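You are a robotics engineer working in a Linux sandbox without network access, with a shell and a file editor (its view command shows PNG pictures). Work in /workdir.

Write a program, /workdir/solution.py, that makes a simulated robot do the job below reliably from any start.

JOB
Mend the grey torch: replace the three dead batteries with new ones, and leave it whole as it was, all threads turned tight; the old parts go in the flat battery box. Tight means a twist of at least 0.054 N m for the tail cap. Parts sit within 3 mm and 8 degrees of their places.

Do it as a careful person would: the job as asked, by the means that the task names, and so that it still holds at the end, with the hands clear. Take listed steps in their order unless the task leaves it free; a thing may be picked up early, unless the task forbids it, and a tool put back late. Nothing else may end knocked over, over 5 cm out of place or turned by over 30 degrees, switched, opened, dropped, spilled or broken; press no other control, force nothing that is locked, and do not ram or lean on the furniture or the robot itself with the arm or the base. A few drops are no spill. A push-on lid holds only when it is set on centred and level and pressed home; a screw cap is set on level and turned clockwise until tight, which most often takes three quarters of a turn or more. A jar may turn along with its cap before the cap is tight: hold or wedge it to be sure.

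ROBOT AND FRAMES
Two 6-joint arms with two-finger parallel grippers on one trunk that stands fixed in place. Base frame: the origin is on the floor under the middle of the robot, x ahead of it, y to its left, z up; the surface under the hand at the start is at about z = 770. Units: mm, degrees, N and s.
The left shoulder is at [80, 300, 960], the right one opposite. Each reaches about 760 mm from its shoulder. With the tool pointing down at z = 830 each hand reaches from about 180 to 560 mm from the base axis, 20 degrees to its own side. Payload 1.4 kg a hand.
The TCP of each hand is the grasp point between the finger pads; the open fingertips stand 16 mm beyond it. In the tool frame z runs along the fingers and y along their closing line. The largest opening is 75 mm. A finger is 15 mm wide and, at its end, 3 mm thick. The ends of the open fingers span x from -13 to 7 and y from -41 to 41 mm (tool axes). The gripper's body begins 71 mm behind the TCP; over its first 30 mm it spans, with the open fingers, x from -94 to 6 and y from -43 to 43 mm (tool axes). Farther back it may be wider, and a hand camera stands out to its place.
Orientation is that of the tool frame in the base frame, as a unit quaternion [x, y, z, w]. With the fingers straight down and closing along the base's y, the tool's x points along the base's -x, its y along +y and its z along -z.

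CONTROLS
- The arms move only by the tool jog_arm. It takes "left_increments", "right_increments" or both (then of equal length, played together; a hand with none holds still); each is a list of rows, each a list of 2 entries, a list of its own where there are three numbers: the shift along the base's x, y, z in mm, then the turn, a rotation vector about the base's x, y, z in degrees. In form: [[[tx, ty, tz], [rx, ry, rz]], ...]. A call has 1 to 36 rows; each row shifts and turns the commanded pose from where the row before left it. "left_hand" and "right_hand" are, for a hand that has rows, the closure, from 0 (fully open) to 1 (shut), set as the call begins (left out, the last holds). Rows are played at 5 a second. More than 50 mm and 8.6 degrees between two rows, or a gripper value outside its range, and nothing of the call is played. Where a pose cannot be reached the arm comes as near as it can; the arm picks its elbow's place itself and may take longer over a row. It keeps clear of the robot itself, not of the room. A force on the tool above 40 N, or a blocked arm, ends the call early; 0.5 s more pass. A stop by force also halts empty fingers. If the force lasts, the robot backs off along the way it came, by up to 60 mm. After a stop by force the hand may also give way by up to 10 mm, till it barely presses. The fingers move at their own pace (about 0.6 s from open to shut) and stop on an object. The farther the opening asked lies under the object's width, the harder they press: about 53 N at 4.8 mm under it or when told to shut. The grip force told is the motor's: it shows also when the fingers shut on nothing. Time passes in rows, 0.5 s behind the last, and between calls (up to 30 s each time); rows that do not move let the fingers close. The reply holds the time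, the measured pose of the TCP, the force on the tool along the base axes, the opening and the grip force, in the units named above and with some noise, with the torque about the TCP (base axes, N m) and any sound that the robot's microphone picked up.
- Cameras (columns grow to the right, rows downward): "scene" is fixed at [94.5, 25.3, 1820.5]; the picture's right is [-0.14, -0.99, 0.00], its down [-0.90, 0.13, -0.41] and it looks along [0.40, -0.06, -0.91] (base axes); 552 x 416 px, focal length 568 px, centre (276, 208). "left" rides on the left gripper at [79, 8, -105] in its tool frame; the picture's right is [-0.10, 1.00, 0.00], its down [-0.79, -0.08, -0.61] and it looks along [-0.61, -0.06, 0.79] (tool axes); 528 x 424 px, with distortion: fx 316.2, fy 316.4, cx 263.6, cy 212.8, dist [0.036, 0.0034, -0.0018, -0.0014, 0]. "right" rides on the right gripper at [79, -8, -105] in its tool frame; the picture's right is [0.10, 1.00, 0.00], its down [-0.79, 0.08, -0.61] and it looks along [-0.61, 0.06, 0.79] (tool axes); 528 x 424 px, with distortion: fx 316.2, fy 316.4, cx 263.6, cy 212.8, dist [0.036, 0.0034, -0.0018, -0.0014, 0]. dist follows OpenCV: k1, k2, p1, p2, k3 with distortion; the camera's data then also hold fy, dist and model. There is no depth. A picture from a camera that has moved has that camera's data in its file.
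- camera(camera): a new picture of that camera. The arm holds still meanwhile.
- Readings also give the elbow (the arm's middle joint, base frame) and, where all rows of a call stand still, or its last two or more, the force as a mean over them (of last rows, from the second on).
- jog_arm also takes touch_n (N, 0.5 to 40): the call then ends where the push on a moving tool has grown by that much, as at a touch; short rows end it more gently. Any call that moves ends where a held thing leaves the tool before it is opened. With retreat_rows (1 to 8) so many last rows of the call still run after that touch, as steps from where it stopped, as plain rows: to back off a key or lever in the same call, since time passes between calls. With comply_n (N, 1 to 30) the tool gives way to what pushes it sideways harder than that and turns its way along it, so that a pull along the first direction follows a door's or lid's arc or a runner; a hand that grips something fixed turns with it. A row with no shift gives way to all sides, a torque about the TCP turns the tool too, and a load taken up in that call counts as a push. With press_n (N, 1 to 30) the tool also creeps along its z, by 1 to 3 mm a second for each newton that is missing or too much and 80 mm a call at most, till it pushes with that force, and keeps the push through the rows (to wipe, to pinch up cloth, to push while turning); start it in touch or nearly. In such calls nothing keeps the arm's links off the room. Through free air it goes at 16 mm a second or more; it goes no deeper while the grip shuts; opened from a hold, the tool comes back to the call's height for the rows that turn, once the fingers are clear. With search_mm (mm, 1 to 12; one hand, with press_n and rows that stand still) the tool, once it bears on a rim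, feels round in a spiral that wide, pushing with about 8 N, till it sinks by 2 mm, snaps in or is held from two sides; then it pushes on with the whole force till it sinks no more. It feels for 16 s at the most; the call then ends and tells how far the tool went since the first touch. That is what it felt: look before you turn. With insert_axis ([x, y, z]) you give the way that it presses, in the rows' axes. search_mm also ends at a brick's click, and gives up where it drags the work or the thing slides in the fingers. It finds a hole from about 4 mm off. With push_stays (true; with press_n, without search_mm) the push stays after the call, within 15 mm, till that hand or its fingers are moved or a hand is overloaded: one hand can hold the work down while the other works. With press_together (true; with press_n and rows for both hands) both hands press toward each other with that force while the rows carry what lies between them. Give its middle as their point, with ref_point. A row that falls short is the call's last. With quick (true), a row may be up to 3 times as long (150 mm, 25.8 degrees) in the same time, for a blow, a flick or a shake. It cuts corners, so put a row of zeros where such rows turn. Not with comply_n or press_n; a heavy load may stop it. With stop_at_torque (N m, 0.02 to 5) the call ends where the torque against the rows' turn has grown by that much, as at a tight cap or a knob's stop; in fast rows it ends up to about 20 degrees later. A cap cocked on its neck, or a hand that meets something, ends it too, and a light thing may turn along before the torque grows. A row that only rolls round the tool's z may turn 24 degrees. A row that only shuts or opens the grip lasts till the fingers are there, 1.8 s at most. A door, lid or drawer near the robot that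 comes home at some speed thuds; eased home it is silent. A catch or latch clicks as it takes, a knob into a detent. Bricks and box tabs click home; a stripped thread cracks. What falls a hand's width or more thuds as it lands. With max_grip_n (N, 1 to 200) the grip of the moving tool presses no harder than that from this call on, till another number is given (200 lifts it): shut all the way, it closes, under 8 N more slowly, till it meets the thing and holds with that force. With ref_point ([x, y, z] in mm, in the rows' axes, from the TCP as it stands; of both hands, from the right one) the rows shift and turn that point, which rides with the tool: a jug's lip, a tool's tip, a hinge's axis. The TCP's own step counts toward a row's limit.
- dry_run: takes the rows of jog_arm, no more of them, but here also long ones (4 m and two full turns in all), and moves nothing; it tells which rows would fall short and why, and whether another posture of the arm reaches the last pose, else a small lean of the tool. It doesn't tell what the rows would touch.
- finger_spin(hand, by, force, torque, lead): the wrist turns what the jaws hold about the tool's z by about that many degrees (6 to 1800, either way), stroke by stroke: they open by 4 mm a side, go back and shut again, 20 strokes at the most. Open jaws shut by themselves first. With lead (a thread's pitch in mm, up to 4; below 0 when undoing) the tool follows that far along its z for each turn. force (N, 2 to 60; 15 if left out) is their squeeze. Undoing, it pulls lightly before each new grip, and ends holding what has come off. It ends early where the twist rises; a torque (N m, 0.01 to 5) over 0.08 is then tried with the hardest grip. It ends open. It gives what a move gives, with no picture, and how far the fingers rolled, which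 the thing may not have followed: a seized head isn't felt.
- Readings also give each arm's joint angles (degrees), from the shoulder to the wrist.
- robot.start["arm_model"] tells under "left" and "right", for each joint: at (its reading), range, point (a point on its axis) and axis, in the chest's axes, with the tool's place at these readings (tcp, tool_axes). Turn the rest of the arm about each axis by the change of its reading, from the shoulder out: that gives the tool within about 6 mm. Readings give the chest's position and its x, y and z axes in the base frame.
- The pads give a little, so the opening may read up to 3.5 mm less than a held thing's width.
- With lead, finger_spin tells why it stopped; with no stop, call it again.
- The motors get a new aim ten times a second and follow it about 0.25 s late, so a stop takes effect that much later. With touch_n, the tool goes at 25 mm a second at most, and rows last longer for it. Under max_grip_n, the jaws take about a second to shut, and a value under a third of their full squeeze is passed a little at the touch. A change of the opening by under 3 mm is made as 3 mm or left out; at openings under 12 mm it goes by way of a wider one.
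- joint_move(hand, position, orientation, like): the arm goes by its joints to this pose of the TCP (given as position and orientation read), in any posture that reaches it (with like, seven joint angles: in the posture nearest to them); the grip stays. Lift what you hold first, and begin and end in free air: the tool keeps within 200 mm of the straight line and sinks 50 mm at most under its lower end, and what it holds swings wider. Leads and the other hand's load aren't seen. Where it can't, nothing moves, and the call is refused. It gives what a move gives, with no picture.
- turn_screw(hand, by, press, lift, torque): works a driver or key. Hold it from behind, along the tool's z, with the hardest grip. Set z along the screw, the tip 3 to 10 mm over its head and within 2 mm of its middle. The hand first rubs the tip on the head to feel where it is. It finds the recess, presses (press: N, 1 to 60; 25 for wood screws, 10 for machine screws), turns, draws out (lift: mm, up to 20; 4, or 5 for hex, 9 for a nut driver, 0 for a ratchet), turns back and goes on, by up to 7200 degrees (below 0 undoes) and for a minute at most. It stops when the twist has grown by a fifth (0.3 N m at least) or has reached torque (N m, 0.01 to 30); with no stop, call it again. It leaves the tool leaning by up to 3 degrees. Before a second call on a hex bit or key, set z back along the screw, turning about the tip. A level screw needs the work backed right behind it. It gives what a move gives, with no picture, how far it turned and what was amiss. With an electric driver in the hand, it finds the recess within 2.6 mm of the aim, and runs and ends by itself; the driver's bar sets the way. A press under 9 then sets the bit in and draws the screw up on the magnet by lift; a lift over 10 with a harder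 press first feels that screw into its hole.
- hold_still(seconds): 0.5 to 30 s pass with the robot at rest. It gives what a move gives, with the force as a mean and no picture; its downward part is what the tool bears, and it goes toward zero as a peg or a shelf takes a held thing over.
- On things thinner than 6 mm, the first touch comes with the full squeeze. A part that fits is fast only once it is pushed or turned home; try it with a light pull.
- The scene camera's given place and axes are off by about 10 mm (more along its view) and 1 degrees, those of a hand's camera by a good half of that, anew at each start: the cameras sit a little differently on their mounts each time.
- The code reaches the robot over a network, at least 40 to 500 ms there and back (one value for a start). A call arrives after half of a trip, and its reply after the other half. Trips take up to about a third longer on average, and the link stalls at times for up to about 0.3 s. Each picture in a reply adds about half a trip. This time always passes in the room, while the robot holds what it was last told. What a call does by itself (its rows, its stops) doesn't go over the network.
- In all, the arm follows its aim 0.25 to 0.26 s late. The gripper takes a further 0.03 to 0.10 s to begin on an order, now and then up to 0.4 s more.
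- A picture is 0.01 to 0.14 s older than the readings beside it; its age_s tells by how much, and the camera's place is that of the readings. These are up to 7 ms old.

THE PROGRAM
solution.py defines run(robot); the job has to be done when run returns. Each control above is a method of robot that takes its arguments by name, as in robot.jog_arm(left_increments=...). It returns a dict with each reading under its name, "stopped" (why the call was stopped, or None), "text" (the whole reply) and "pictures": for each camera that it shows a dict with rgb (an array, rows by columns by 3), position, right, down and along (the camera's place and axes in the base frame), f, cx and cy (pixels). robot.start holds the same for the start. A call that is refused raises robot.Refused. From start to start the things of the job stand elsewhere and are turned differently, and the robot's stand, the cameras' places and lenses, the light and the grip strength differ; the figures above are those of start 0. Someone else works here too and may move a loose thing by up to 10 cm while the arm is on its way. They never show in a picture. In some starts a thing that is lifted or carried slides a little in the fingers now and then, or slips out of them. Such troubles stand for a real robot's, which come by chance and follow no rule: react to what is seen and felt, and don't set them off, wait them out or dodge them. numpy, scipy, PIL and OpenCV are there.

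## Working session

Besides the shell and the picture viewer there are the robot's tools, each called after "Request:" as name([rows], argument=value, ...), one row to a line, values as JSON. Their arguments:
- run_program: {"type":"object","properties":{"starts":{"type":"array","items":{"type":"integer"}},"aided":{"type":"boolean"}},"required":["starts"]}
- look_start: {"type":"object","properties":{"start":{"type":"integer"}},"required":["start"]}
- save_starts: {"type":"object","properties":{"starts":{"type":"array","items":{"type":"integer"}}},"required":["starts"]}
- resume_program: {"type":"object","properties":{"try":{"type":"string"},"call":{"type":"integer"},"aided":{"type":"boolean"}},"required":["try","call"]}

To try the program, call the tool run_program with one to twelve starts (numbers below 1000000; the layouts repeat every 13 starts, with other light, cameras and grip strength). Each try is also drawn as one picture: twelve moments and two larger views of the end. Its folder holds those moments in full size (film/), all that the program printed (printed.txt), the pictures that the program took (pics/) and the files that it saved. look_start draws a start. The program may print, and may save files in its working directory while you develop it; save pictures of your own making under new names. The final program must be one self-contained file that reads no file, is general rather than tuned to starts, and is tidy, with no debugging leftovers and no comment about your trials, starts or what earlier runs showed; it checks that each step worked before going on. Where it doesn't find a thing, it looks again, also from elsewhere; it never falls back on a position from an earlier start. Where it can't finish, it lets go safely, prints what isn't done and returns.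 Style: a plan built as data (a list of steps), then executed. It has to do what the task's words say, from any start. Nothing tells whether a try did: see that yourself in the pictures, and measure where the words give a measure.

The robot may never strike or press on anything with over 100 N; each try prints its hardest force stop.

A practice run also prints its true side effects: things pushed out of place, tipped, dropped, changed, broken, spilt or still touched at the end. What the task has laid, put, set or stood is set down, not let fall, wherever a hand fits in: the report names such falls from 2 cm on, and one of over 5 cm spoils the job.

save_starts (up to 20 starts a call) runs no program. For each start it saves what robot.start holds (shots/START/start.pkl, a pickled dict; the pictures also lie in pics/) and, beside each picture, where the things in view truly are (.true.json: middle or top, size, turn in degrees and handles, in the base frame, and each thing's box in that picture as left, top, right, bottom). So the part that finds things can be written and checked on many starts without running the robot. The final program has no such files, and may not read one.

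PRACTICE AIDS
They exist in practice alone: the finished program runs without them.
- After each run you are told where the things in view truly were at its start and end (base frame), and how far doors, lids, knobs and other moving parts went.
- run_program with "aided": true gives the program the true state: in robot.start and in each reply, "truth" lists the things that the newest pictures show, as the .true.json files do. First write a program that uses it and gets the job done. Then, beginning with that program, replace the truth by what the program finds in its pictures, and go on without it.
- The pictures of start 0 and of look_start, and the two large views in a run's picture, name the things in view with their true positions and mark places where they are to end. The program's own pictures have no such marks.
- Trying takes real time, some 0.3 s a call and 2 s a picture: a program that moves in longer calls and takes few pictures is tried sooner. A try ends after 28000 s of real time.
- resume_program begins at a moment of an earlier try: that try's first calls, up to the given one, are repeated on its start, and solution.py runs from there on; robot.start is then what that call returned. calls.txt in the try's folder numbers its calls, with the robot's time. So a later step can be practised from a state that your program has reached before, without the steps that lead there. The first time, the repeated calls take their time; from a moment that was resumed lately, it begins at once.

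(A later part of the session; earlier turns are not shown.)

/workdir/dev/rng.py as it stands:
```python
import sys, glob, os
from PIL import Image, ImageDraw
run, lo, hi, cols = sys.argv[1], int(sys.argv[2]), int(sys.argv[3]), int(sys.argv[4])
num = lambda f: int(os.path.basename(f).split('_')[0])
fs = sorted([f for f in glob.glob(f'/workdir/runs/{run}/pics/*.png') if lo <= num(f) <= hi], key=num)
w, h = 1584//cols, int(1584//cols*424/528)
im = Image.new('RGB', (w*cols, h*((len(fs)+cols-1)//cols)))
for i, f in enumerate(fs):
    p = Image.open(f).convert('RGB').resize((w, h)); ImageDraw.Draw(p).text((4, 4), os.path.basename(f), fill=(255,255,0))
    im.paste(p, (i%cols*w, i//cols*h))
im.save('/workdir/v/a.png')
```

Request:
run_program(starts=[116,120,121,122,123,124,125,126,127,128,129], aided=false)

```text
start 116: the program ran to its end; ended at 1420 s after 843 calls; force stops 0; side effects: none; picture: runs/059_start116/film.png
truly, at the start (base frame, mm): torch middle [395.0, -94.0, 822.0], turned -40.0 degrees; new white battery middle [349.0, 178.0, 798.0], turned 145.0 degrees; tail cap middle [395.0, -94.0, 867.0], turned -40.0 degrees; dynamo middle [365.0, -320.0, 791.0], turned -90.0 degrees; small gear middle [365.0, -255.0, 788.0], turned -90.0 degrees; storage cell middle [355.0, -203.0, 789.0], turned -90.0 degrees; flat alkaline battery middle [515.0, -302.0, 800.0], turned -124.0 degrees; flat alkaline battery middle [514.0, -301.0, 789.0], turned 79.0 degrees; flat battery box middle [514.0, -301.0, 791.0], turned -74.0 degrees; flat zinc carbon battery middle [514.0, -301.0, 779.0], turned -105.0 degrees; middle gear middle [260.0, -320.0, 786.0], turned -90.0 degrees; untested alkaline battery middle [500.0, -395.0, 779.0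], turned -3.0 degrees; drive gear middle [260.0, -255.0, 792.0], turned -90.0 degrees; lower case middle [365.0, -455.0, 796.0], turned -90.0 degrees; untested alkaline battery middle [489.0, -417.0, 779.0], turned 157.0 degrees; storage cell middle [275.0, -203.0, 789.0], turned -90.0 degrees
truly, at the end (base frame, mm): battery carrier middle [251.0, 166.0, 782.0], turned 130.0 degrees; torch middle [301.0, -123.0, 786.0], turned 90.0 degrees; new white battery middle [345.0, 177.0, 798.0], turned 145.0 degrees; new white battery middle [303.0, 263.0, 775.0], turned -123.0 degrees; new white battery middle [256.0, 163.0, 780.0], turned 40.0 degrees; tail cap middle [323.0, 417.0, 779.0], turned 158.0 degrees; dead battery middle [372.0, -4.0, 775.0], turned 0.0 degrees; middle gear middle [260.0, -320.0, 786.0], turned -90.0 degrees; drive gear middle [260.0, -255.0, 792.0], turned -90.0 degrees; dynamo middle [365.0, -320.0, 791.0], turned -90.0 degrees; grey torch button middle [323.0, 417.0, 787.0], slid to -0.0 (shut 0.0, open 2.0); storage cell middle [275.0, -203.0, 789.0], turned -90.0 degrees; small gear middle [365.0, -255.0, 788.0], turned -90.0 degrees; upper case middle [255.0, -455.0, 792.0], turned -90.0 degrees; storage cell middle [355.0, -203.0, 789.0], turned -90.0 degrees; assembly board middle [305.0, -455.0, 779.0], turned -90.0 degrees
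truly, parts that move: grey torch button slides from 0 (shut) to 2 (open) mm: -0 at the start, -0 to -0 on the way, -0 at the end; grey torch zoom head slides from 0 (shut) to 14 (open) mm: 0 at the start, 0 to 0.1 on the way, 0.1 at the end; grey torch carrier third contact spring slides from 0 (shut) to 3 (open) mm: 1.2 at the start, 1.2 to 1.6 on the way, 1.2 at the end; grey torch carrier second contact spring slides from 0 (shut) to 3 (open) mm: 1.5 at the start, -0 to 2.2 on the way, 1.2 at the end; grey torch carrier first contact spring slides from 0 (shut) to 3 (open) mm: 1.1 at the start, -0 to 1.5 on the way, -0 at the end
pull out dead cell 2: stopped in row 4 (left hand): the held thing left the tool; the commanded pose is now the measured one
fetch new cell 2: the left hand got no proper hold of the new cell
fetch new cell 2: stopped in row 2 (left hand): the arm was blocked (hand on something outside); the commanded pose is now the measured one
fetch new cell 2: stopped in row 2 (left hand): the arm was blocked (hand on something outside); the commanded pose is now the measured one
fetch new cell 2: the carrier is not where it should be
fetch new cell 2: the carrier is not where it should be
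fetch new cell 2: the carrier is not where it should be
fetch new cell 2: the carrier is not where it should be
fetch new cell 2: the carrier is not where it should be
fetch new cell 2: the carrier is not where it should be
Not done: fetch new cell 2; put in new cell 2; pull out dead cell 3; lay dead cell 3 aside; fetch new cell 3; put in new cell 3; put the carrier back; screw the tail cap tight; free the right hand; find the flat battery box; box dead cell 1; box dead cell 2; box dead cell 3; stand the torch up in its place; take the hands clear

start 120: the program ran to its end; ended at 2277 s after 1179 calls; force stops 0; side effects: none; picture: runs/059_start120/film.png
truly, at the start (base frame, mm): torch middle [316.0, 228.0, 822.0], turned -39.0 degrees; new white battery middle [387.0, 355.0, 798.0], turned 149.0 degrees; new white battery middle [386.0, 310.0, 798.0], turned 149.0 degrees; new white battery middle [386.0, 265.0, 798.0], turned 149.0 degrees; tail cap middle [316.0, 228.0, 867.0], turned -39.0 degrees; lower case middle [415.0, -305.0, 796.0], turned -90.0 degrees; battery stand middle [404.0, 310.0, 781.0], turned -91.0 degrees; grey torch button middle [316.0, 228.0, 875.0], slid to -0.0 (shut 0.0, open 2.0); assembly board middle [355.0, -305.0, 779.0], turned -90.0 degrees; upper case middle [305.0, -305.0, 792.0], turned -90.0 degrees; grey torch zoom head middle [316.0, 228.0, 786.0], slid to 0.0 (shut 0.0, open 14.0); lamp board middle [415.0, -440.0, 794.0], turned -90.0 degrees; dynamo middle [415.0, -170.0, 791.0], turned -90.0 degrees; test battery box middle [542.0, -280.0, 791.0], turned -95.0 degrees; untested alkaline battery middle [542.0, -306.0, 779.0], turned 17.0 degrees; untested alkaline battery middle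 [539.0, -267.0, 779.0], turned 157.0 degrees
truly, at the end (base frame, mm): torch middle [317.0, 228.0, 822.0], turned 77.0 degrees; tail cap middle [317.0, 228.0, 867.0], turned -120.0 degrees; dead battery middle [562.0, -163.0, 779.0], turned -170.0 degrees; dead battery middle [587.0, -140.0, 779.0], turned -72.0 degrees; flat battery box top [556.0, -125.0, 773.0], turned -77.0 degrees; grey torch button middle [317.0, 228.0, 875.0], slid to -0.0 (shut 0.0, open 2.0); upper case middle [305.0, -305.0, 792.0], turned -90.0 degrees; assembly board middle [355.0, -305.0, 779.0], turned -90.0 degrees; grey torch zoom head middle [317.0, 228.0, 786.0], slid to 0.4 (shut 0.0, open 14.0); lower case middle [415.0, -305.0, 796.0], turned -90.0 degrees; battery stand middle [408.0, 309.0, 781.0], turned -89.0 degrees; lamp board middle [415.0, -440.0, 794.0], turned -90.0 degrees; middle gear middle [310.0, -170.0, 786.0], turned -90.0 degrees; winding crank middle [305.0, -472.0, 790.0], turned -90.0 degrees; dynamo middle [415.0, -170.0, 791.0], turned -90.0 degrees; front lens middle [415.0, -500.0, 794.0], turned -90.0 degrees
truly, parts that move: grey torch button slides from 0 (shut) to 2 (open) mm: -0 at the start, -0 to -0 on the way, -0 at the end; grey torch zoom head slides from 0 (shut) to 14 (open) mm: 0 at the start, 0 to 0.4 on the way, 0.4 at the end; grey torch carrier first contact spring slides from 0 (shut) to 3 (open) mm: 1.1 at the start, -0 to 2.2 on the way, 1.2 at the end; grey torch carrier second contact spring slides from 0 (shut) to 3 (open) mm: 1.5 at the start, -0 to 2.1 on the way, 1.2 at the end; grey torch carrier third contact spring slides from 0 (shut) to 3 (open) mm: 1.2 at the start, -0 to 2.1 on the way, 1.2 at the end; test key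 slides from 0 (shut) to 2 (open) mm: -0 at the start, -0 to -0 on the way, -0 at the end; tester contact spring slides from 0 (shut) to 3 (open) mm: -0 at the start, -0 to -0 on the way, -0 at the end
fetch new cell 3: the left hand got no proper hold of the new cell
fetch new cell 3: the left hand got no proper hold of the new cell
The tail cap stops at a twist of 0.26 N m.
The torch is mended, and its dead cells are in the flat battery box.

start 121: the program ran to its end; ended at 1827 s after 1157 calls; force stops 0; side effects: none; picture: runs/059_start121/film.png
truly, at the start (base frame, mm): torch middle [440.0, -116.0, 822.0], turned -138.0 degrees; new white battery middle [399.0, 213.0, 798.0], turned 160.0 degrees; new white battery middle [407.0, 169.0, 798.0], turned 160.0 degrees; new white battery middle [415.0, 125.0, 798.0], turned 160.0 degrees; tail cap middle [440.0, -116.0, 867.0], turned -138.0 degrees; dynamo middle [415.0, -320.0, 791.0], turned -90.0 degrees; small gear middle [415.0, -255.0, 788.0], turned -90.0 degrees; storage cell middle [405.0, -203.0, 789.0], turned -90.0 degrees; middle gear middle [310.0, -320.0, 786.0], turned -90.0 degrees; drive gear middle [310.0, -255.0, 792.0], turned -90.0 degrees; storage cell middle [325.0, -203.0, 789.0], turned -90.0 degrees; flat alkaline battery middle [533.0, -304.0, 800.0], turned -126.0 degrees; flat alkaline battery middle [533.0, -304.0, 789.0], turned 77.0 degrees; flat battery box middle [533.0, -304.0, 791.0], turned -76.0 degrees; battery stand middle [425.0, 172.0, 781.0], turned -80.0 degrees; flat zinc carbon battery middle [533.0, -304.0, 779.0], turned -106.0 degrees
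truly, at the end (base frame, mm): torch middle [441.0, -119.0, 822.0], turned 84.0 degrees; tail cap middle [441.0, -119.0, 867.0], turned -67.0 degrees; dead battery middle [530.0, -272.0, 779.0], turned 24.0 degrees; dead battery middle [562.0, -317.0, 779.0], turned 104.0 degrees; dead battery middle [536.0, -338.0, 779.0], turned -169.0 degrees; flat battery box top [533.0, -303.0, 773.0], turned -75.0 degrees; middle gear middle [310.0, -320.0, 786.0], turned -90.0 degrees; drive gear middle [310.0, -255.0, 792.0], turned -90.0 degrees; upper case middle [305.0, -455.0, 792.0], turned -90.0 degrees; dynamo middle [415.0, -320.0, 791.0], turned -90.0 degrees; storage cell middle [325.0, -203.0, 789.0], turned -90.0 degrees; small gear middle [415.0, -255.0, 788.0], turned -90.0 degrees; assembly board middle [355.0, -455.0, 779.0], turned -90.0 degrees; storage cell middle [405.0, -203.0, 789.0], turned -90.0 degrees; lower case middle [415.0, -455.0, 796.0], turned -90.0 degrees; grey torch button middle [441.0, -119.0, 875.0], slid to -0.0 (shut 0.0, open 2.0)
truly, parts that move: grey torch button slides from 0 (shut) to 2 (open) mm: -0 at the start, -0 to -0 on the way, -0 at the end; grey torch zoom head slides from 0 (shut) to 14 (open) mm: 0 at the start, 0 to 0.4 on the way, 0.2 at the end; grey torch carrier first contact spring slides from 0 (shut) to 3 (open) mm: 1.1 at the start, -0 to 2 on the way, 1.2 at the end; grey torch carrier second contact spring slides from 0 (shut) to 3 (open) mm: 1.5 at the start, -0 to 2.3 on the way, 1.2 at the end; grey torch carrier third contact spring slides from 0 (shut) to 3 (open) mm: 1.2 at the start, -0 to 1.9 on the way, 1.2 at the end; test key slides from 0 (shut) to 2 (open) mm: -0 at the start, -0 to -0 on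 the way, -0 at the end; tester contact spring slides from 0 (shut) to 3 (open) mm: -0 at the start, -0 to -0 on the way, -0 at the end
The tail cap stops at a twist of 0.25 N m.
The torch is mended, and its dead cells are in the flat battery box.

start 122: the program ran to its end; ended at 1722 s after 1121 calls; force stops 0; side effects: none; picture: runs/059_start122/film.png
truly, at the start (base frame, mm): torch middle [366.0, 173.0, 822.0], turned -62.0 degrees; new white battery middle [423.0, 131.0, 798.0], turned 154.0 degrees; new white battery middle [426.0, 86.0, 798.0], turned 154.0 degrees; tail cap middle [366.0, 173.0, 867.0], turned -62.0 degrees; flat battery box top [597.0, -340.0, 773.0], turned -89.0 degrees; drive gear middle [360.0, -305.0, 792.0], turned -90.0 degrees; storage cell middle [375.0, -253.0, 789.0], turned -90.0 degrees; storage cell middle [455.0, -253.0, 789.0], turned -90.0 degrees; small gear middle [465.0, -305.0, 788.0], turned -90.0 degrees; middle gear middle [360.0, -370.0, 786.0], turned -90.0 degrees; grey torch button middle [366.0, 173.0, 875.0], slid to -0.0 (shut 0.0, open 2.0); dynamo middle [465.0, -370.0, 791.0], turned -90.0 degrees; grey torch zoom head middle [366.0, 173.0, 786.0], slid to 0.0 (shut 0.0, open 14.0); flat alkaline battery middle [598.0, -340.0, 800.0], turned -139.0 degrees; flat alkaline battery middle [598.0, -340.0, 789.0], turned 64.0 degrees; upper case middle [355.0, -505.0, 792.0], turned -90.0 degrees
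truly, at the end (base frame, mm): torch middle [367.0, 175.0, 822.0], turned 65.0 degrees; tail cap middle [367.0, 175.0, 867.0], turned -72.0 degrees; dead battery middle [625.0, -360.0, 779.0], turned 97.0 degrees; dead battery middle [592.0, -317.0, 779.0], turned 21.0 degrees; dead battery middle [588.0, -379.0, 779.0], turned -180.0 degrees; flat battery box top [597.0, -340.0, 773.0], turned -89.0 degrees; grey torch button middle [367.0, 175.0, 875.0], slid to -0.0 (shut 0.0, open 2.0); drive gear middle [360.0, -305.0, 792.0], turned -90.0 degrees; middle gear middle [360.0, -370.0, 786.0], turned -90.0 degrees; storage cell middle [375.0, -253.0, 789.0], turned -89.0 degrees; grey torch zoom head middle [367.0, 175.0, 786.0], slid to 0.4 (shut 0.0, open 14.0); storage cell middle [455.0, -253.0, 789.0], turned -90.0 degrees; small gear middle [465.0, -305.0, 788.0], turned -90.0 degrees; dynamo middle [465.0, -370.0, 791.0], turned -90.0 degrees; upper case middle [355.0, -505.0, 792.0], turned -90.0 degrees; assembly board middle [405.0, -505.0, 779.0], turned -90.0 degrees
truly, parts that move: grey torch button slides from 0 (shut) to 2 (open) mm: -0 at the start, -0 to -0 on the way, -0 at the end; grey torch zoom head slides from 0 (shut) to 14 (open) mm: 0 at the start, 0 to 0.4 on the way, 0.4 at the end; grey torch carrier second contact spring slides from 0 (shut) to 3 (open) mm: 1.2 at the start, -0 to 2.3 on the way, 1.2 at the end; grey torch carrier third contact spring slides from 0 (shut) to 3 (open) mm: 1.4 at the start, -0 to 2 on the way, 1.2 at the end; grey torch carrier first contact spring slides from 0 (shut) to 3 (open) mm: 1.2 at the start, -0 to 2.3 on the way, 1.2 at the end; test key slides from 0 (shut) to 2 (open) mm: -0 at the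 start, -0 to -0 on the way, -0 at the end; tester contact spring slides from 0 (shut) to 3 (open) mm: -0 at the start, -0 to -0 on the way, -0 at the end
The tail cap stops at a twist of 0.30 N m.
The torch is mended, and its dead cells are in the flat battery box.

start 123: the program ran to its end; ended at 1950 s after 1178 calls; force stops 1, the hardest at 40 N; side effects: none; picture: runs/059_start123/film.png
truly, at the start (base frame, mm): torch middle [454.0, -13.0, 822.0], turned -92.0 degrees; new white battery middle [399.0, 288.0, 798.0], turned 151.0 degrees; new white battery middle [400.0, 243.0, 798.0], turned 151.0 degrees; new white battery middle [401.0, 198.0, 798.0], turned 151.0 degrees; tail cap middle [454.0, -13.0, 867.0], turned -92.0 degrees; lower case middle [415.0, -355.0, 796.0], turned -90.0 degrees; battery stand middle [418.0, 243.0, 781.0], turned -89.0 degrees; assembly board middle [355.0, -355.0, 779.0], turned -90.0 degrees; dynamo middle [415.0, -220.0, 791.0], turned -90.0 degrees; upper case middle [305.0, -355.0, 792.0], turned -90.0 degrees; middle gear middle [310.0, -220.0, 786.0], turned -90.0 degrees; untested alkaline battery middle [539.0, -317.0, 779.0], turned 157.0 degrees; test battery box middle [542.0, -330.0, 791.0], turned -95.0 degrees; small gear middle [415.0, -155.0, 788.0], turned -90.0 degrees; untested alkaline battery middle [550.0, -295.0, 779.0], turned -3.0 degrees; untested alkaline battery middle [542.0, -356.0, 779.0], turned 17.0 degrees
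truly, at the end (base frame, mm): torch middle [456.0, -13.0, 823.0], turned 24.0 degrees; tail cap middle [456.0, -13.0, 868.0], turned -134.0 degrees; dead battery middle [594.0, -208.0, 779.0], turned -94.0 degrees; dead battery middle [569.0, -148.0, 779.0], turned -177.0 degrees; upper case middle [305.0, -355.0, 792.0], turned -90.0 degrees; assembly board middle [355.0, -355.0, 779.0], turned -90.0 degrees; middle gear middle [310.0, -220.0, 786.0], turned -90.0 degrees; lower case middle [415.0, -355.0, 796.0], turned -90.0 degrees; dynamo middle [415.0, -220.0, 791.0], turned -90.0 degrees; battery stand middle [411.0, 250.0, 781.0], turned -94.0 degrees; drive gear middle [310.0, -155.0, 792.0], turned -90.0 degrees; small gear middle [415.0, -155.0, 788.0], turned -90.0 degrees; lamp board middle [415.0, -490.0, 794.0], turned -90.0 degrees; storage cell middle [325.0, -103.0, 789.0], turned -90.0 degrees; winding crank middle [305.0, -522.0, 790.0], turned -90.0 degrees; storage cell middle [405.0, -103.0, 789.0], turned -90.0 degrees
truly, parts that move: grey torch button slides from 0 (shut) to 2 (open) mm: -0 at the start, -0 to -0 on the way, -0 at the end; grey torch zoom head slides from 0 (shut) to 14 (open) mm: 0 at the start, 0 to 0.7 on the way, 0.7 at the end; grey torch carrier third contact spring slides from 0 (shut) to 3 (open) mm: 1.1 at the start, -0 to 2.2 on the way, 1.6 at the end; grey torch carrier first contact spring slides from 0 (shut) to 3 (open) mm: 1.4 at the start, -0 to 2.2 on the way, 1.2 at the end; grey torch carrier second contact spring slides from 0 (shut) to 3 (open) mm: 1.5 at the start, -0 to 2.2 on the way, 1.2 at the end; test key slides from 0 (shut) to 2 (open) mm: -0 at the start, -0 to -0 on the way, -0 at the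 end; tester contact spring slides from 0 (shut) to 3 (open) mm: -0 at the start, -0 to -0 on the way, -0 at the end
The tail cap stops at a twist of 0.34 N m.
box dead cell 1: stopped in row 1 (right hand): the force on the tool passed its limit at 40 N (the readings are from after the stop); the commanded pose is now the measured one
The torch is mended, and its dead cells are in the flat battery box.

start 124: the program ran to its end; ended at 2209 s after 1135 calls; force stops 0; side effects: none; picture: runs/059_start124/film.png
truly, at the start (base frame, mm): torch middle [357.0, 90.0, 822.0], turned -37.0 degrees; new white battery middle [373.0, 336.0, 798.0], turned 141.0 degrees; new white battery middle [366.0, 291.0, 798.0], turned 141.0 degrees; new white battery middle [360.0, 247.0, 798.0], turned 141.0 degrees; tail cap middle [357.0, 90.0, 867.0], turned -37.0 degrees; flat battery box top [520.0, -107.0, 773.0], turned -76.0 degrees; lower case middle [365.0, -305.0, 796.0], turned -90.0 degrees; battery stand middle [384.0, 289.0, 781.0], turned -98.0 degrees; test battery box middle [492.0, -280.0, 791.0], turned -95.0 degrees; assembly board middle [305.0, -305.0, 779.0], turned -90.0 degrees; untested alkaline battery middle [492.0, -306.0, 779.0], turned 17.0 degrees; untested alkaline battery middle [489.0, -267.0, 779.0], turned 157.0 degrees; untested alkaline battery middle [500.0, -245.0, 779.0], turned -3.0 degrees; lamp board middle [365.0, -440.0, 794.0], turned -90.0 degrees; dynamo middle [365.0, -170.0, 791.0], turned -90.0 degrees; upper case middle [255.0, -305.0, 792.0], turned -90.0 degrees
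truly, at the end (base frame, mm): torch middle [359.0, 90.0, 823.0], turned 139.0 degrees; tail cap middle [359.0, 90.0, 868.0], turned -12.0 degrees; dead battery middle [548.0, -119.0, 779.0], turned 111.0 degrees; dead battery middle [522.0, -145.0, 779.0], turned -166.0 degrees; upper case middle [255.0, -305.0, 792.0], turned -90.0 degrees; assembly board middle [305.0, -305.0, 779.0], turned -90.0 degrees; lower case middle [365.0, -305.0, 796.0], turned -90.0 degrees; battery stand middle [386.0, 290.0, 781.0], turned -100.0 degrees; lamp board middle [365.0, -440.0, 794.0], turned -90.0 degrees; middle gear middle [260.0, -170.0, 786.0], turned -90.0 degrees; dynamo middle [365.0, -170.0, 791.0], turned -90.0 degrees; winding crank middle [255.0, -472.0, 790.0], turned -90.0 degrees; grey torch button middle [359.0, 90.0, 875.0], slid to -0.0 (shut 0.0, open 2.0); front lens middle [365.0, -500.0, 794.0], turned -90.0 degrees; test battery box middle [492.0, -280.0, 791.0], turned -95.0 degrees; untested alkaline battery middle [492.0, -306.0, 779.0], turned 17.0 degrees
truly, parts that move: grey torch button slides from 0 (shut) to 2 (open) mm: -0 at the start, -0 to -0 on the way, -0 at the end; grey torch zoom head slides from 0 (shut) to 14 (open) mm: 0 at the start, 0 to 0.8 on the way, 0.8 at the end; test key slides from 0 (shut) to 2 (open) mm: -0 at the start, -0 to -0 on the way, -0 at the end; grey torch carrier first contact spring slides from 0 (shut) to 3 (open) mm: 1.2 at the start, -0 to 1.8 on the way, 1.1 at the end; grey torch carrier second contact spring slides from 0 (shut) to 3 (open) mm: 1.5 at the start, -0 to 2.2 on the way, 1.5 at the end; grey torch carrier third contact spring slides from 0 (shut) to 3 (open) mm: 1.2 at the start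, -0 to 2 on the way, 1.2 at the end; tester contact spring slides from 0 (shut) to 3 (open) mm: -0 at the start, -0 to -0 on the way, -0 at the end
screw the tail cap tight: the tail cap has slid off the torch's mouth
The tail cap stops at a twist of 0.32 N m.
The torch is mended, and its dead cells are in the flat battery box.

start 125: the program ran to its end; ended at 1957 s after 1106 calls; force stops 0; side effects: none; picture: runs/059_start125/film.png
truly, at the start (base frame, mm): torch middle [289.0, 167.0, 822.0], turned -109.0 degrees; new white battery middle [367.0, 214.0, 798.0], turned 139.0 degrees; new white battery middle [358.0, 169.0, 798.0], turned 139.0 degrees; new white battery middle [350.0, 125.0, 798.0], turned 139.0 degrees; tail cap middle [289.0, 167.0, 867.0], turned -109.0 degrees; flat battery box top [521.0, -308.0, 773.0], turned -81.0 degrees; dynamo middle [365.0, -320.0, 791.0], turned -90.0 degrees; small gear middle [365.0, -255.0, 788.0], turned -90.0 degrees; storage cell middle [355.0, -203.0, 789.0], turned -90.0 degrees; flat alkaline battery middle [522.0, -308.0, 800.0], turned -131.0 degrees; flat alkaline battery middle [522.0, -308.0, 789.0], turned 72.0 degrees; flat battery box middle [521.0, -308.0, 791.0], turned -81.0 degrees; flat zinc carbon battery middle [521.0, -308.0, 779.0], turned -111.0 degrees; battery stand middle [376.0, 166.0, 781.0], turned -100.0 degrees; middle gear middle [260.0, -320.0, 786.0], turned -90.0 degrees; drive gear middle [260.0, -255.0, 792.0], turned -90.0 degrees
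truly, at the end (base frame, mm): torch middle [291.0, 169.0, 822.0], turned -159.0 degrees; tail cap middle [291.0, 169.0, 867.0], turned 111.0 degrees; dead battery middle [520.0, -341.0, 779.0], turned 14.0 degrees; dead battery middle [547.0, -325.0, 779.0], turned 101.0 degrees; dead battery middle [509.0, -275.0, 779.0], turned -159.0 degrees; flat battery box top [521.0, -307.0, 773.0], turned -81.0 degrees; grey torch button middle [291.0, 169.0, 875.0], slid to -0.0 (shut 0.0, open 2.0); middle gear middle [260.0, -320.0, 786.0], turned -90.0 degrees; dynamo middle [365.0, -320.0, 791.0], turned -90.0 degrees; drive gear middle [260.0, -255.0, 792.0], turned -90.0 degrees; small gear middle [365.0, -255.0, 788.0], turned -90.0 degrees; storage cell middle [275.0, -203.0, 789.0], turned -90.0 degrees; storage cell middle [355.0, -203.0, 789.0], turned -90.0 degrees; upper case middle [255.0, -455.0, 792.0], turned -90.0 degrees; lower case middle [365.0, -455.0, 796.0], turned -90.0 degrees; assembly board middle [305.0, -455.0, 779.0], turned -90.0 degrees
truly, parts that move: grey torch button slides from 0 (shut) to 2 (open) mm: -0 at the start, -0 to -0 on the way, -0 at the end; grey torch zoom head slides from 0 (shut) to 14 (open) mm: 0 at the start, 0 to 0.3 on the way, 0.3 at the end; grey torch carrier first contact spring slides from 0 (shut) to 3 (open) mm: 1.2 at the start, -0 to 1.9 on the way, 1.2 at the end; grey torch carrier third contact spring slides from 0 (shut) to 3 (open) mm: 1.2 at the start, -0 to 2.1 on the way, 1.2 at the end; grey torch carrier second contact spring slides from 0 (shut) to 3 (open) mm: 1.4 at the start, -0 to 2.2 on the way, 1.2 at the end; test key slides from 0 (shut) to 2 (open) mm: -0 at the start, -0 to -0 on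 the way, -0 at the end; tester contact spring slides from 0 (shut) to 3 (open) mm: -0 at the start, -0 to -0 on the way, -0 at the end
put the carrier back: the torch is not where it should be
The tail cap stops at a twist of 0.24 N m.
The torch is mended, and its dead cells are in the flat battery box.

start 126: the program ran to its end; ended at 1724 s after 1108 calls; force stops 0; side effects: none; picture: runs/059_start126/film.png
truly, at the start (base frame, mm): torch middle [437.0, -102.0, 822.0], turned -75.0 degrees; tail cap middle [437.0, -102.0, 867.0], turned -75.0 degrees; small gear middle [365.0, -305.0, 788.0], turned -90.0 degrees; storage cell middle [355.0, -253.0, 789.0], turned -90.0 degrees; dynamo middle [365.0, -370.0, 791.0], turned -90.0 degrees; flat alkaline battery middle [510.0, -355.0, 800.0], turned -139.0 degrees; flat alkaline battery middle [510.0, -355.0, 789.0], turned 64.0 degrees; flat battery box middle [509.0, -355.0, 791.0], turned -89.0 degrees; flat zinc carbon battery middle [510.0, -355.0, 779.0], turned -120.0 degrees; drive gear middle [260.0, -305.0, 792.0], turned -90.0 degrees; middle gear middle [260.0, -370.0, 786.0], turned -90.0 degrees; untested alkaline battery middle [489.0, -467.0, 779.0], turned 157.0 degrees; grey torch zoom head middle [437.0, -102.0, 786.0], slid to 0.0 (shut 0.0, open 14.0); test battery box middle [492.0, -480.0, 791.0], turned -95.0 degrees; lower case middle [365.0, -505.0, 796.0], turned -90.0 degrees; battery stand middle [369.0, 75.0, 781.0], turned -95.0 degrees
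truly, at the end (base frame, mm): torch middle [434.0, -101.0, 822.0], turned 165.0 degrees; tail cap middle [434.0, -101.0, 867.0], turned -143.0 degrees; dead battery middle [502.0, -322.0, 779.0], turned -168.0 degrees; dead battery middle [537.0, -376.0, 779.0], turned 90.0 degrees; dead battery middle [501.0, -394.0, 779.0], turned 0.0 degrees; drive gear middle [260.0, -305.0, 792.0], turned -90.0 degrees; storage cell middle [275.0, -253.0, 789.0], turned -90.0 degrees; middle gear middle [260.0, -370.0, 786.0], turned -90.0 degrees; small gear middle [365.0, -305.0, 788.0], turned -90.0 degrees; storage cell middle [355.0, -253.0, 789.0], turned -90.0 degrees; dynamo middle [365.0, -370.0, 791.0], turned -90.0 degrees; upper case middle [255.0, -505.0, 792.0], turned -90.0 degrees; assembly board middle [305.0, -505.0, 779.0], turned -90.0 degrees; lower case middle [365.0, -505.0, 796.0], turned -90.0 degrees; grey torch button middle [434.0, -101.0, 875.0], slid to -0.0 (shut 0.0, open 2.0); flat alkaline battery middle [510.0, -355.0, 800.0], turned -139.0 degrees
truly, parts that move: grey torch zoom head slides from 0 (shut) to 14 (open) mm: 0 at the start, 0 to 0.4 on the way, 0.4 at the end; grey torch button slides from 0 (shut) to 2 (open) mm: -0 at the start, -0 to -0 on the way, -0 at the end; grey torch carrier first contact spring slides from 0 (shut) to 3 (open) mm: 1.2 at the start, -0 to 2.3 on the way, 1.6 at the end; grey torch carrier second contact spring slides from 0 (shut) to 3 (open) mm: 1.5 at the start, -0 to 2.2 on the way, 1.2 at the end; grey torch carrier third contact spring slides from 0 (shut) to 3 (open) mm: 1.5 at the start, -0 to 1.8 on the way, 1.2 at the end; tester contact spring slides from 0 (shut) to 3 (open) mm: -0 at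 the start, -0 to -0 on the way, -0 at the end; test key slides from 0 (shut) to 2 (open) mm: -0 at the start, -0 to -0 on the way, -0 at the end
The tail cap stops at a twist of 0.28 N m.
The torch is mended, and its dead cells are in the flat battery box.

start 127: the program ran to its end; ended at 1891 s after 1237 calls; force stops 0; side effects: none; picture: runs/059_start127/film.png
truly, at the start (base frame, mm): torch middle [355.0, 210.0, 822.0], turned -110.0 degrees; new white battery middle [420.0, 257.0, 798.0], turned 177.0 degrees; new white battery middle [440.0, 217.0, 798.0], turned 177.0 degrees; new white battery middle [461.0, 177.0, 798.0], turned 177.0 degrees; tail cap middle [355.0, 210.0, 867.0], turned -110.0 degrees; grey torch button middle [355.0, 210.0, 875.0], slid to -0.0 (shut 0.0, open 2.0); upper case middle [355.0, -355.0, 792.0], turned -90.0 degrees; assembly board middle [405.0, -355.0, 779.0], turned -90.0 degrees; lower case middle [465.0, -355.0, 796.0], turned -90.0 degrees; middle gear middle [360.0, -220.0, 786.0], turned -90.0 degrees; grey torch zoom head middle [355.0, 210.0, 786.0], slid to 0.0 (shut 0.0, open 14.0); battery stand middle [457.0, 225.0, 781.0], turned -63.0 degrees; dynamo middle [465.0, -220.0, 791.0], turned -90.0 degrees; drive gear middle [360.0, -155.0, 792.0], turned -90.0 degrees; small gear middle [465.0, -155.0, 788.0], turned -90.0 degrees; untested alkaline battery middle [589.0, -317.0, 779.0], turned 157.0 degrees
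truly, at the end (base frame, mm): torch middle [356.0, 212.0, 822.0], turned 149.0 degrees; tail cap middle [356.0, 212.0, 868.0], turned -174.0 degrees; dead battery middle [583.0, -220.0, 779.0], turned 9.0 degrees; dead battery middle [611.0, -209.0, 779.0], turned -78.0 degrees; flat battery box top [583.0, -193.0, 773.0], turned -82.0 degrees; grey torch button middle [356.0, 212.0, 875.0], slid to -0.0 (shut 0.0, open 2.0); upper case middle [355.0, -355.0, 792.0], turned -90.0 degrees; grey torch zoom head middle [356.0, 212.0, 786.0], slid to 0.5 (shut 0.0, open 14.0); middle gear middle [360.0, -220.0, 786.0], turned -90.0 degrees; assembly board middle [405.0, -355.0, 779.0], turned -90.0 degrees; drive gear middle [360.0, -155.0, 792.0], turned -90.0 degrees; lower case middle [465.0, -355.0, 796.0], turned -90.0 degrees; battery stand middle [459.0, 224.0, 781.0], turned -63.0 degrees; dynamo middle [465.0, -220.0, 791.0], turned -90.0 degrees; winding crank middle [355.0, -522.0, 790.0], turned -90.0 degrees; storage cell middle [375.0, -103.0, 789.0], turned -90.0 degrees
truly, parts that move: grey torch button slides from 0 (shut) to 2 (open) mm: -0 at the start, -0 to -0 on the way, -0 at the end; grey torch zoom head slides from 0 (shut) to 14 (open) mm: 0 at the start, 0 to 0.5 on the way, 0.5 at the end; grey torch carrier third contact spring slides from 0 (shut) to 3 (open) mm: 1.2 at the start, -0 to 2.1 on the way, 1.5 at the end; grey torch carrier second contact spring slides from 0 (shut) to 3 (open) mm: 1.5 at the start, -0 to 2.2 on the way, 1.2 at the end; grey torch carrier first contact spring slides from 0 (shut) to 3 (open) mm: 1.2 at the start, -0 to 2.2 on the way, 1.1 at the end; test key slides from 0 (shut) to 2 (open) mm: -0 at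 the start, -0 to -0 on the way, -0 at the end
pull out dead cell 3: the right hand got no proper hold of the carrier
put the carrier back: the torch is not where it should be
put the carrier back: there is no room or reach to pick up the torch
The tail cap stops at a twist of 0.42 N m.
The torch is mended, and its dead cells are in the flat battery box.

start 128: the program ran to its end; ended at 2004 s after 1140 calls; force stops 0; side effects: cell old was pushed out of place; cell old was pushed out of place; picture: runs/059_start128/film.png
truly, at the start (base frame, mm): torch middle [263.0, 151.0, 822.0], turned -61.0 degrees; new white battery middle [371.0, 320.0, 798.0], turned 150.0 degrees; new white battery middle [372.0, 275.0, 798.0], turned 150.0 degrees; new white battery middle [372.0, 230.0, 798.0], turned 150.0 degrees; tail cap middle [263.0, 151.0, 867.0], turned -61.0 degrees; flat battery box top [505.0, -161.0, 773.0], turned -85.0 degrees; lower case middle [365.0, -305.0, 796.0], turned -90.0 degrees; battery stand middle [390.0, 275.0, 781.0], turned -90.0 degrees; test battery box middle [492.0, -280.0, 791.0], turned -95.0 degrees; untested alkaline battery middle [492.0, -306.0, 779.0], turned 17.0 degrees; assembly board middle [305.0, -305.0, 779.0], turned -90.0 degrees; untested alkaline battery middle [489.0, -267.0, 779.0], turned 157.0 degrees; untested alkaline battery middle [500.0, -245.0, 779.0], turned -3.0 degrees; lamp board middle [365.0, -440.0, 794.0], turned -90.0 degrees; dynamo middle [365.0, -170.0, 791.0], turned -90.0 degrees; upper case middle [255.0, -305.0, 792.0], turned -90.0 degrees
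truly, at the end (base frame, mm): torch middle [265.0, 152.0, 822.0], turned 111.0 degrees; tail cap middle [265.0, 152.0, 867.0], turned -79.0 degrees; dead battery middle [517.0, -215.0, 779.0], turned -175.0 degrees; dead battery middle [545.0, -195.0, 779.0], turned -82.0 degrees; upper case middle [255.0, -305.0, 792.0], turned -90.0 degrees; assembly board middle [305.0, -305.0, 779.0], turned -90.0 degrees; lower case middle [365.0, -305.0, 796.0], turned -90.0 degrees; grey torch button middle [265.0, 152.0, 875.0], slid to -0.0 (shut 0.0, open 2.0); lamp board middle [365.0, -440.0, 794.0], turned -90.0 degrees; battery stand middle [394.0, 272.0, 781.0], turned -89.0 degrees; winding crank middle [255.0, -472.0, 790.0], turned -90.0 degrees; middle gear middle [260.0, -170.0, 786.0], turned -90.0 degrees; dynamo middle [365.0, -170.0, 791.0], turned -90.0 degrees; grey torch zoom head middle [265.0, 152.0, 786.0], slid to 0.4 (shut 0.0, open 14.0); front lens middle [365.0, -500.0, 794.0], turned -90.0 degrees; untested alkaline battery middle [492.0, -306.0, 779.0], turned 17.0 degrees
truly, parts that move: grey torch button slides from 0 (shut) to 2 (open) mm: -0 at the start, -0 to -0 on the way, -0 at the end; grey torch zoom head slides from 0 (shut) to 14 (open) mm: 0 at the start, 0 to 0.4 on the way, 0.4 at the end; test key slides from 0 (shut) to 2 (open) mm: -0 at the start, -0 to -0 on the way, -0 at the end; tester contact spring slides from 0 (shut) to 3 (open) mm: -0 at the start, -0 to -0 on the way, -0 at the end; grey torch carrier third contact spring slides from 0 (shut) to 3 (open) mm: 1.2 at the start, -0 to 2.1 on the way, 1.5 at the end; grey torch carrier second contact spring slides from 0 (shut) to 3 (open) mm: 1.2 at the start, -0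 to 1.9 on the way, 1.1 at the end; grey torch carrier first contact spring slides from 0 (shut) to 3 (open) mm: 1.5 at the start, -0 to 2.2 on the way, 1.2 at the end
lay dead cell 3 aside: stopped in row 4 (left hand): the held thing left the tool; the commanded pose is now the measured one
screw the tail cap tight: there is no room or reach to turn the cap
The tail cap stops at a twist of 0.40 N m.
The torch is mended, and its dead cells are in the flat battery box.

start 129: the program ran to its end; ended at 2288 s after 1290 calls; force stops 0; side effects: none; picture: runs/059_start129/film.png
truly, at the start (base frame, mm): torch middle [395.0, -94.0, 822.0], turned -40.0 degrees; new white battery middle [349.0, 178.0, 798.0], turned 145.0 degrees; new white battery middle [346.0, 133.0, 798.0], turned 145.0 degrees; new white battery middle [342.0, 88.0, 798.0], turned 145.0 degrees; tail cap middle [395.0, -94.0, 867.0], turned -40.0 degrees; flat battery box top [514.0, -301.0, 773.0], turned -74.0 degrees; dynamo middle [365.0, -320.0, 791.0], turned -90.0 degrees; small gear middle [365.0, -255.0, 788.0], turned -90.0 degrees; storage cell middle [355.0, -203.0, 789.0], turned -90.0 degrees; flat alkaline battery middle [515.0, -302.0, 800.0], turned -124.0 degrees; flat alkaline battery middle [514.0, -301.0, 789.0], turned 79.0 degrees; flat battery box middle [514.0, -301.0, 791.0], turned -74.0 degrees; flat zinc carbon battery middle [514.0, -301.0, 779.0], turned -105.0 degrees; middle gear middle [260.0, -320.0, 786.0], turned -90.0 degrees; drive gear middle [260.0, -255.0, 792.0], turned -90.0 degrees; storage cell middle [275.0, -203.0, 789.0], turned -90.0 degrees
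truly, at the end (base frame, mm): torch middle [394.0, -97.0, 822.0], turned -144.0 degrees; tail cap middle [394.0, -97.0, 867.0], turned 29.0 degrees; dead battery middle [517.0, -338.0, 779.0], turned -167.0 degrees; dead battery middle [497.0, -275.0, 779.0], turned 33.0 degrees; dead battery middle [544.0, -315.0, 779.0], turned 102.0 degrees; flat battery box top [514.0, -301.0, 773.0], turned -74.0 degrees; middle gear middle [260.0, -320.0, 786.0], turned -90.0 degrees; drive gear middle [260.0, -255.0, 792.0], turned -90.0 degrees; dynamo middle [365.0, -320.0, 791.0], turned -90.0 degrees; storage cell middle [275.0, -203.0, 789.0], turned -90.0 degrees; small gear middle [365.0, -255.0, 788.0], turned -90.0 degrees; upper case middle [255.0, -455.0, 792.0], turned -90.0 degrees; storage cell middle [355.0, -203.0, 789.0], turned -90.0 degrees; assembly board middle [305.0, -455.0, 779.0], turned -90.0 degrees; lower case middle [365.0, -455.0, 796.0], turned -90.0 degrees; battery stand middle [364.0, 132.0, 781.0], turned -95.0 degrees
truly, parts that move: grey torch button slides from 0 (shut) to 2 (open) mm: -0 at the start, -0 to -0 on the way, -0 at the end; grey torch zoom head slides from 0 (shut) to 14 (open) mm: 0 at the start, 0 to 0.7 on the way, 0 at the end; grey torch carrier second contact spring slides from 0 (shut) to 3 (open) mm: 1.2 at the start, -0 to 1.9 on the way, 1.2 at the end; grey torch carrier third contact spring slides from 0 (shut) to 3 (open) mm: 1.4 at the start, -0 to 2.1 on the way, 1.2 at the end; grey torch carrier first contact spring slides from 0 (shut) to 3 (open) mm: 1.5 at the start, -0 to 2.2 on the way, 1.2 at the end; test key slides from 0 (shut) to 2 (open) mm: -0 at the start, -0 to -0 on the way, -0 at the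 end; tester contact spring slides from 0 (shut) to 3 (open) mm: -0 at the start, -0 to -0 on the way, -0 at the end
pull out dead cell 2: stopped in row 4 (left hand): the held thing left the tool; the commanded pose is now the measured one
pull out dead cell 2: stopped in row 4 (left hand): the held thing left the tool; the commanded pose is now the measured one
pull out dead cell 2: stopped in row 3 (left hand): the held thing left the tool; the commanded pose is now the measured one
The tail cap stops at a twist of 0.24 N m.
The torch is mended, and its dead cells are in the flat battery box.
```

```bash
cd /workdir; cat dev/t118.py; python3 dev/t118.py 059 120 121 122 123 124 125 126 127 128 129
```

```text
import sys, glob, os
from PIL import Image, ImageDraw
num=lambda f:int(os.path.basename(f).split('_')[0])
pre=sys.argv[1]; starts=sys.argv[2:]
im=Image.new('RGB',(528*3,330*((len(starts)+2)//3)))
for i,s in enumerate(starts):
    f=sorted(glob.glob(f'/workdir/runs/{pre}_start{s}/pics/*_right.png'),key=num)[-1]
    p=Image.open(f).convert('RGB').point(lambda v:255*(v/255)**.65).crop((180,0,528,218)).resize((528,330),Image.BICUBIC); ImageDraw.Draw(p).text((4,4),s+' '+os.path.basename(f),fill=(255,255,0))
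    im.paste(p,(i%3*528,i//3*330))
im.save('/workdir/v/a.png')
```

View /workdir/v/a.png

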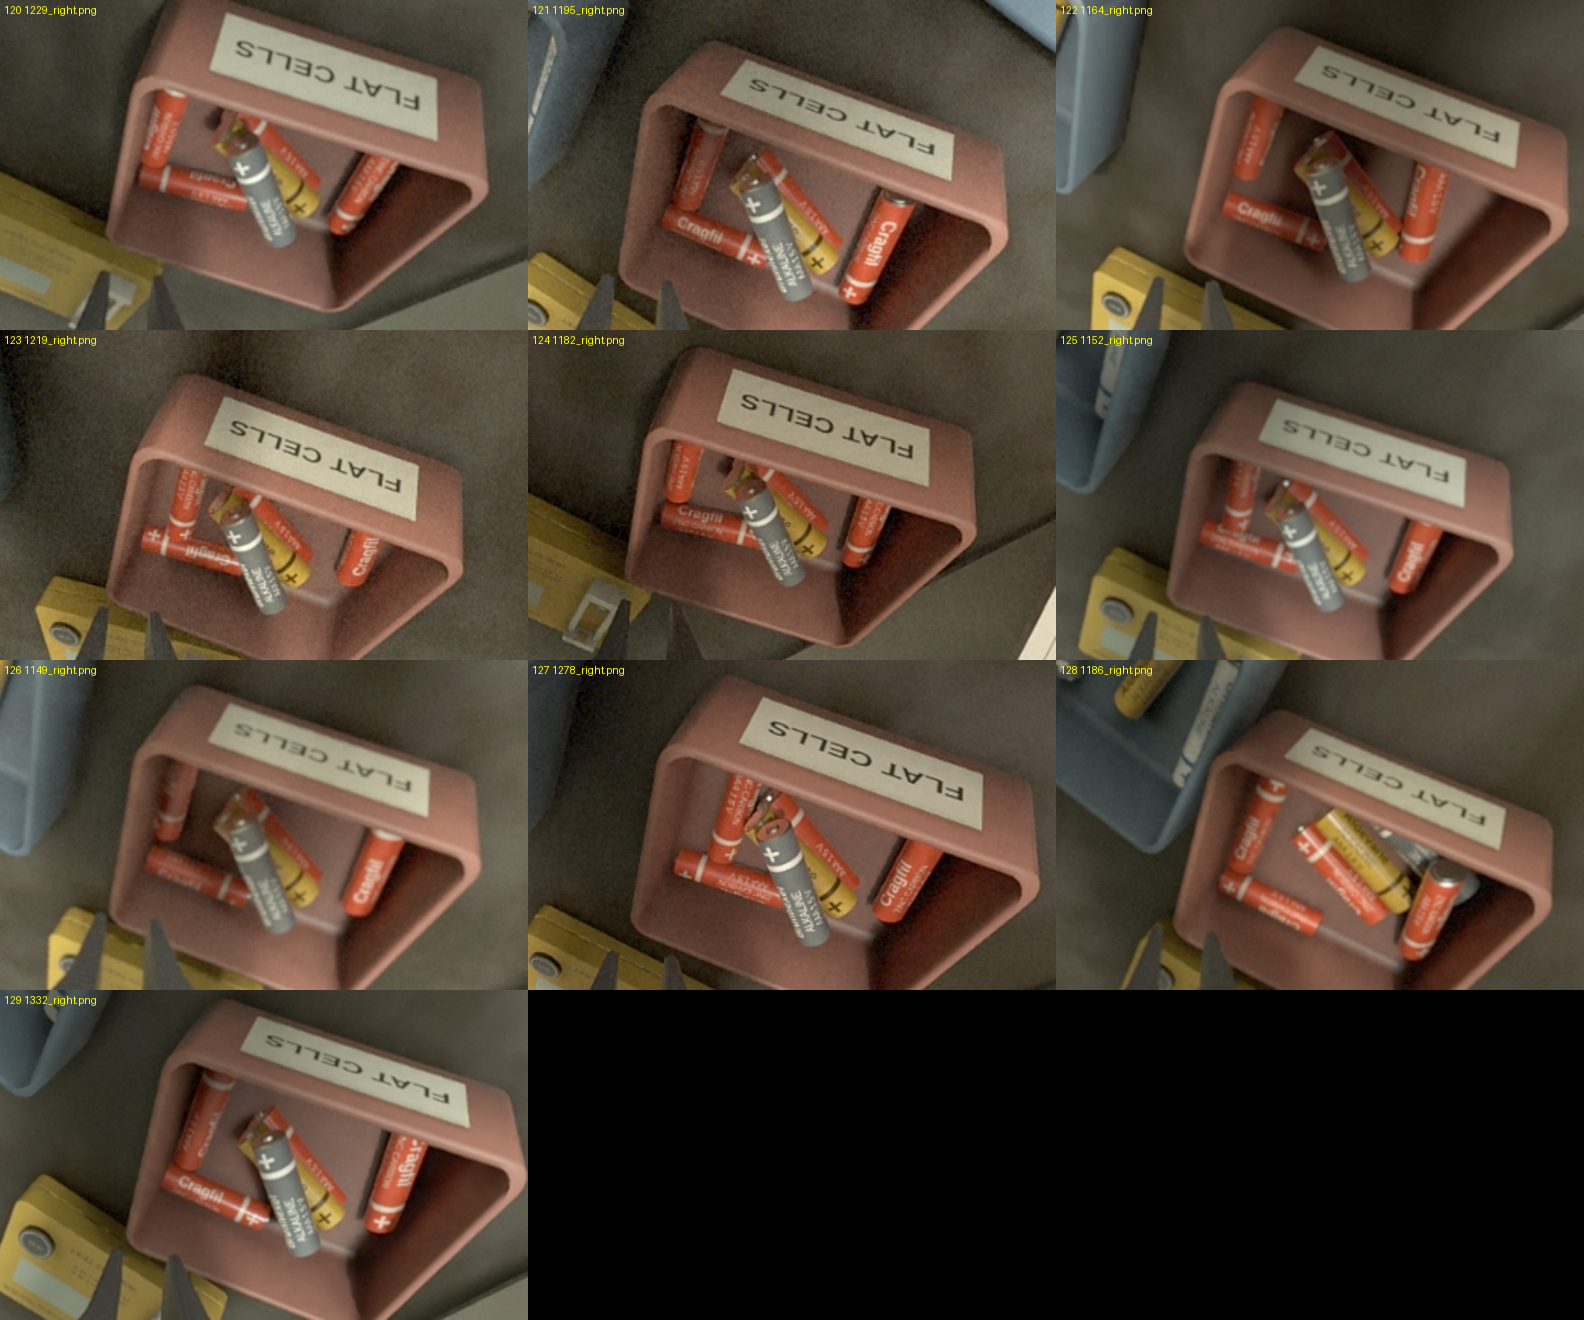

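```bash
cd /workdir; ls runs/059_start128/pics | grep png | sort -n | tail -62 | tr '\n' ' '; python3 dev/rng.py 059_start128 1040 1190 6
```

```text
863_left.png 867_right.png 869_left.png 873_left.png 874_left.png 875_right.png 898_right.png 901_left.png 903_left.png 906_left.png 912_right.png 923_right.png 930_right.png 932_right.png 934_right.png 945_right.png 946_left.png 948_left.png 953_left.png 955_left.png 956_right.png 1000_right.png 1003_left.png 1005_left.png 1022_left.png 1037_left.png 1051_left.png 1068_right.png 1071_left.png 1073_left.png 1075_left.png 1081_left.png 1085_right.png 1087_right.png 1089_right.png 1092_right.png 1098_right.png 1100_right.png 1105_right.png 1107_right.png 1111_right.png 1120_right.png 1123_right.png 1127_right.png 1131_right.png 1137_right.png 1139_right.png 1141_right.png 1149_right.png 1152_right.png 1154_right.png 1156_right.png 1159_right.png 1162_right.png 1166_right.png 1172_right.png 1174_right.png 1178_right.png 1186_right.png 1187_left.png 1189_left.png 1202_left.png 
```

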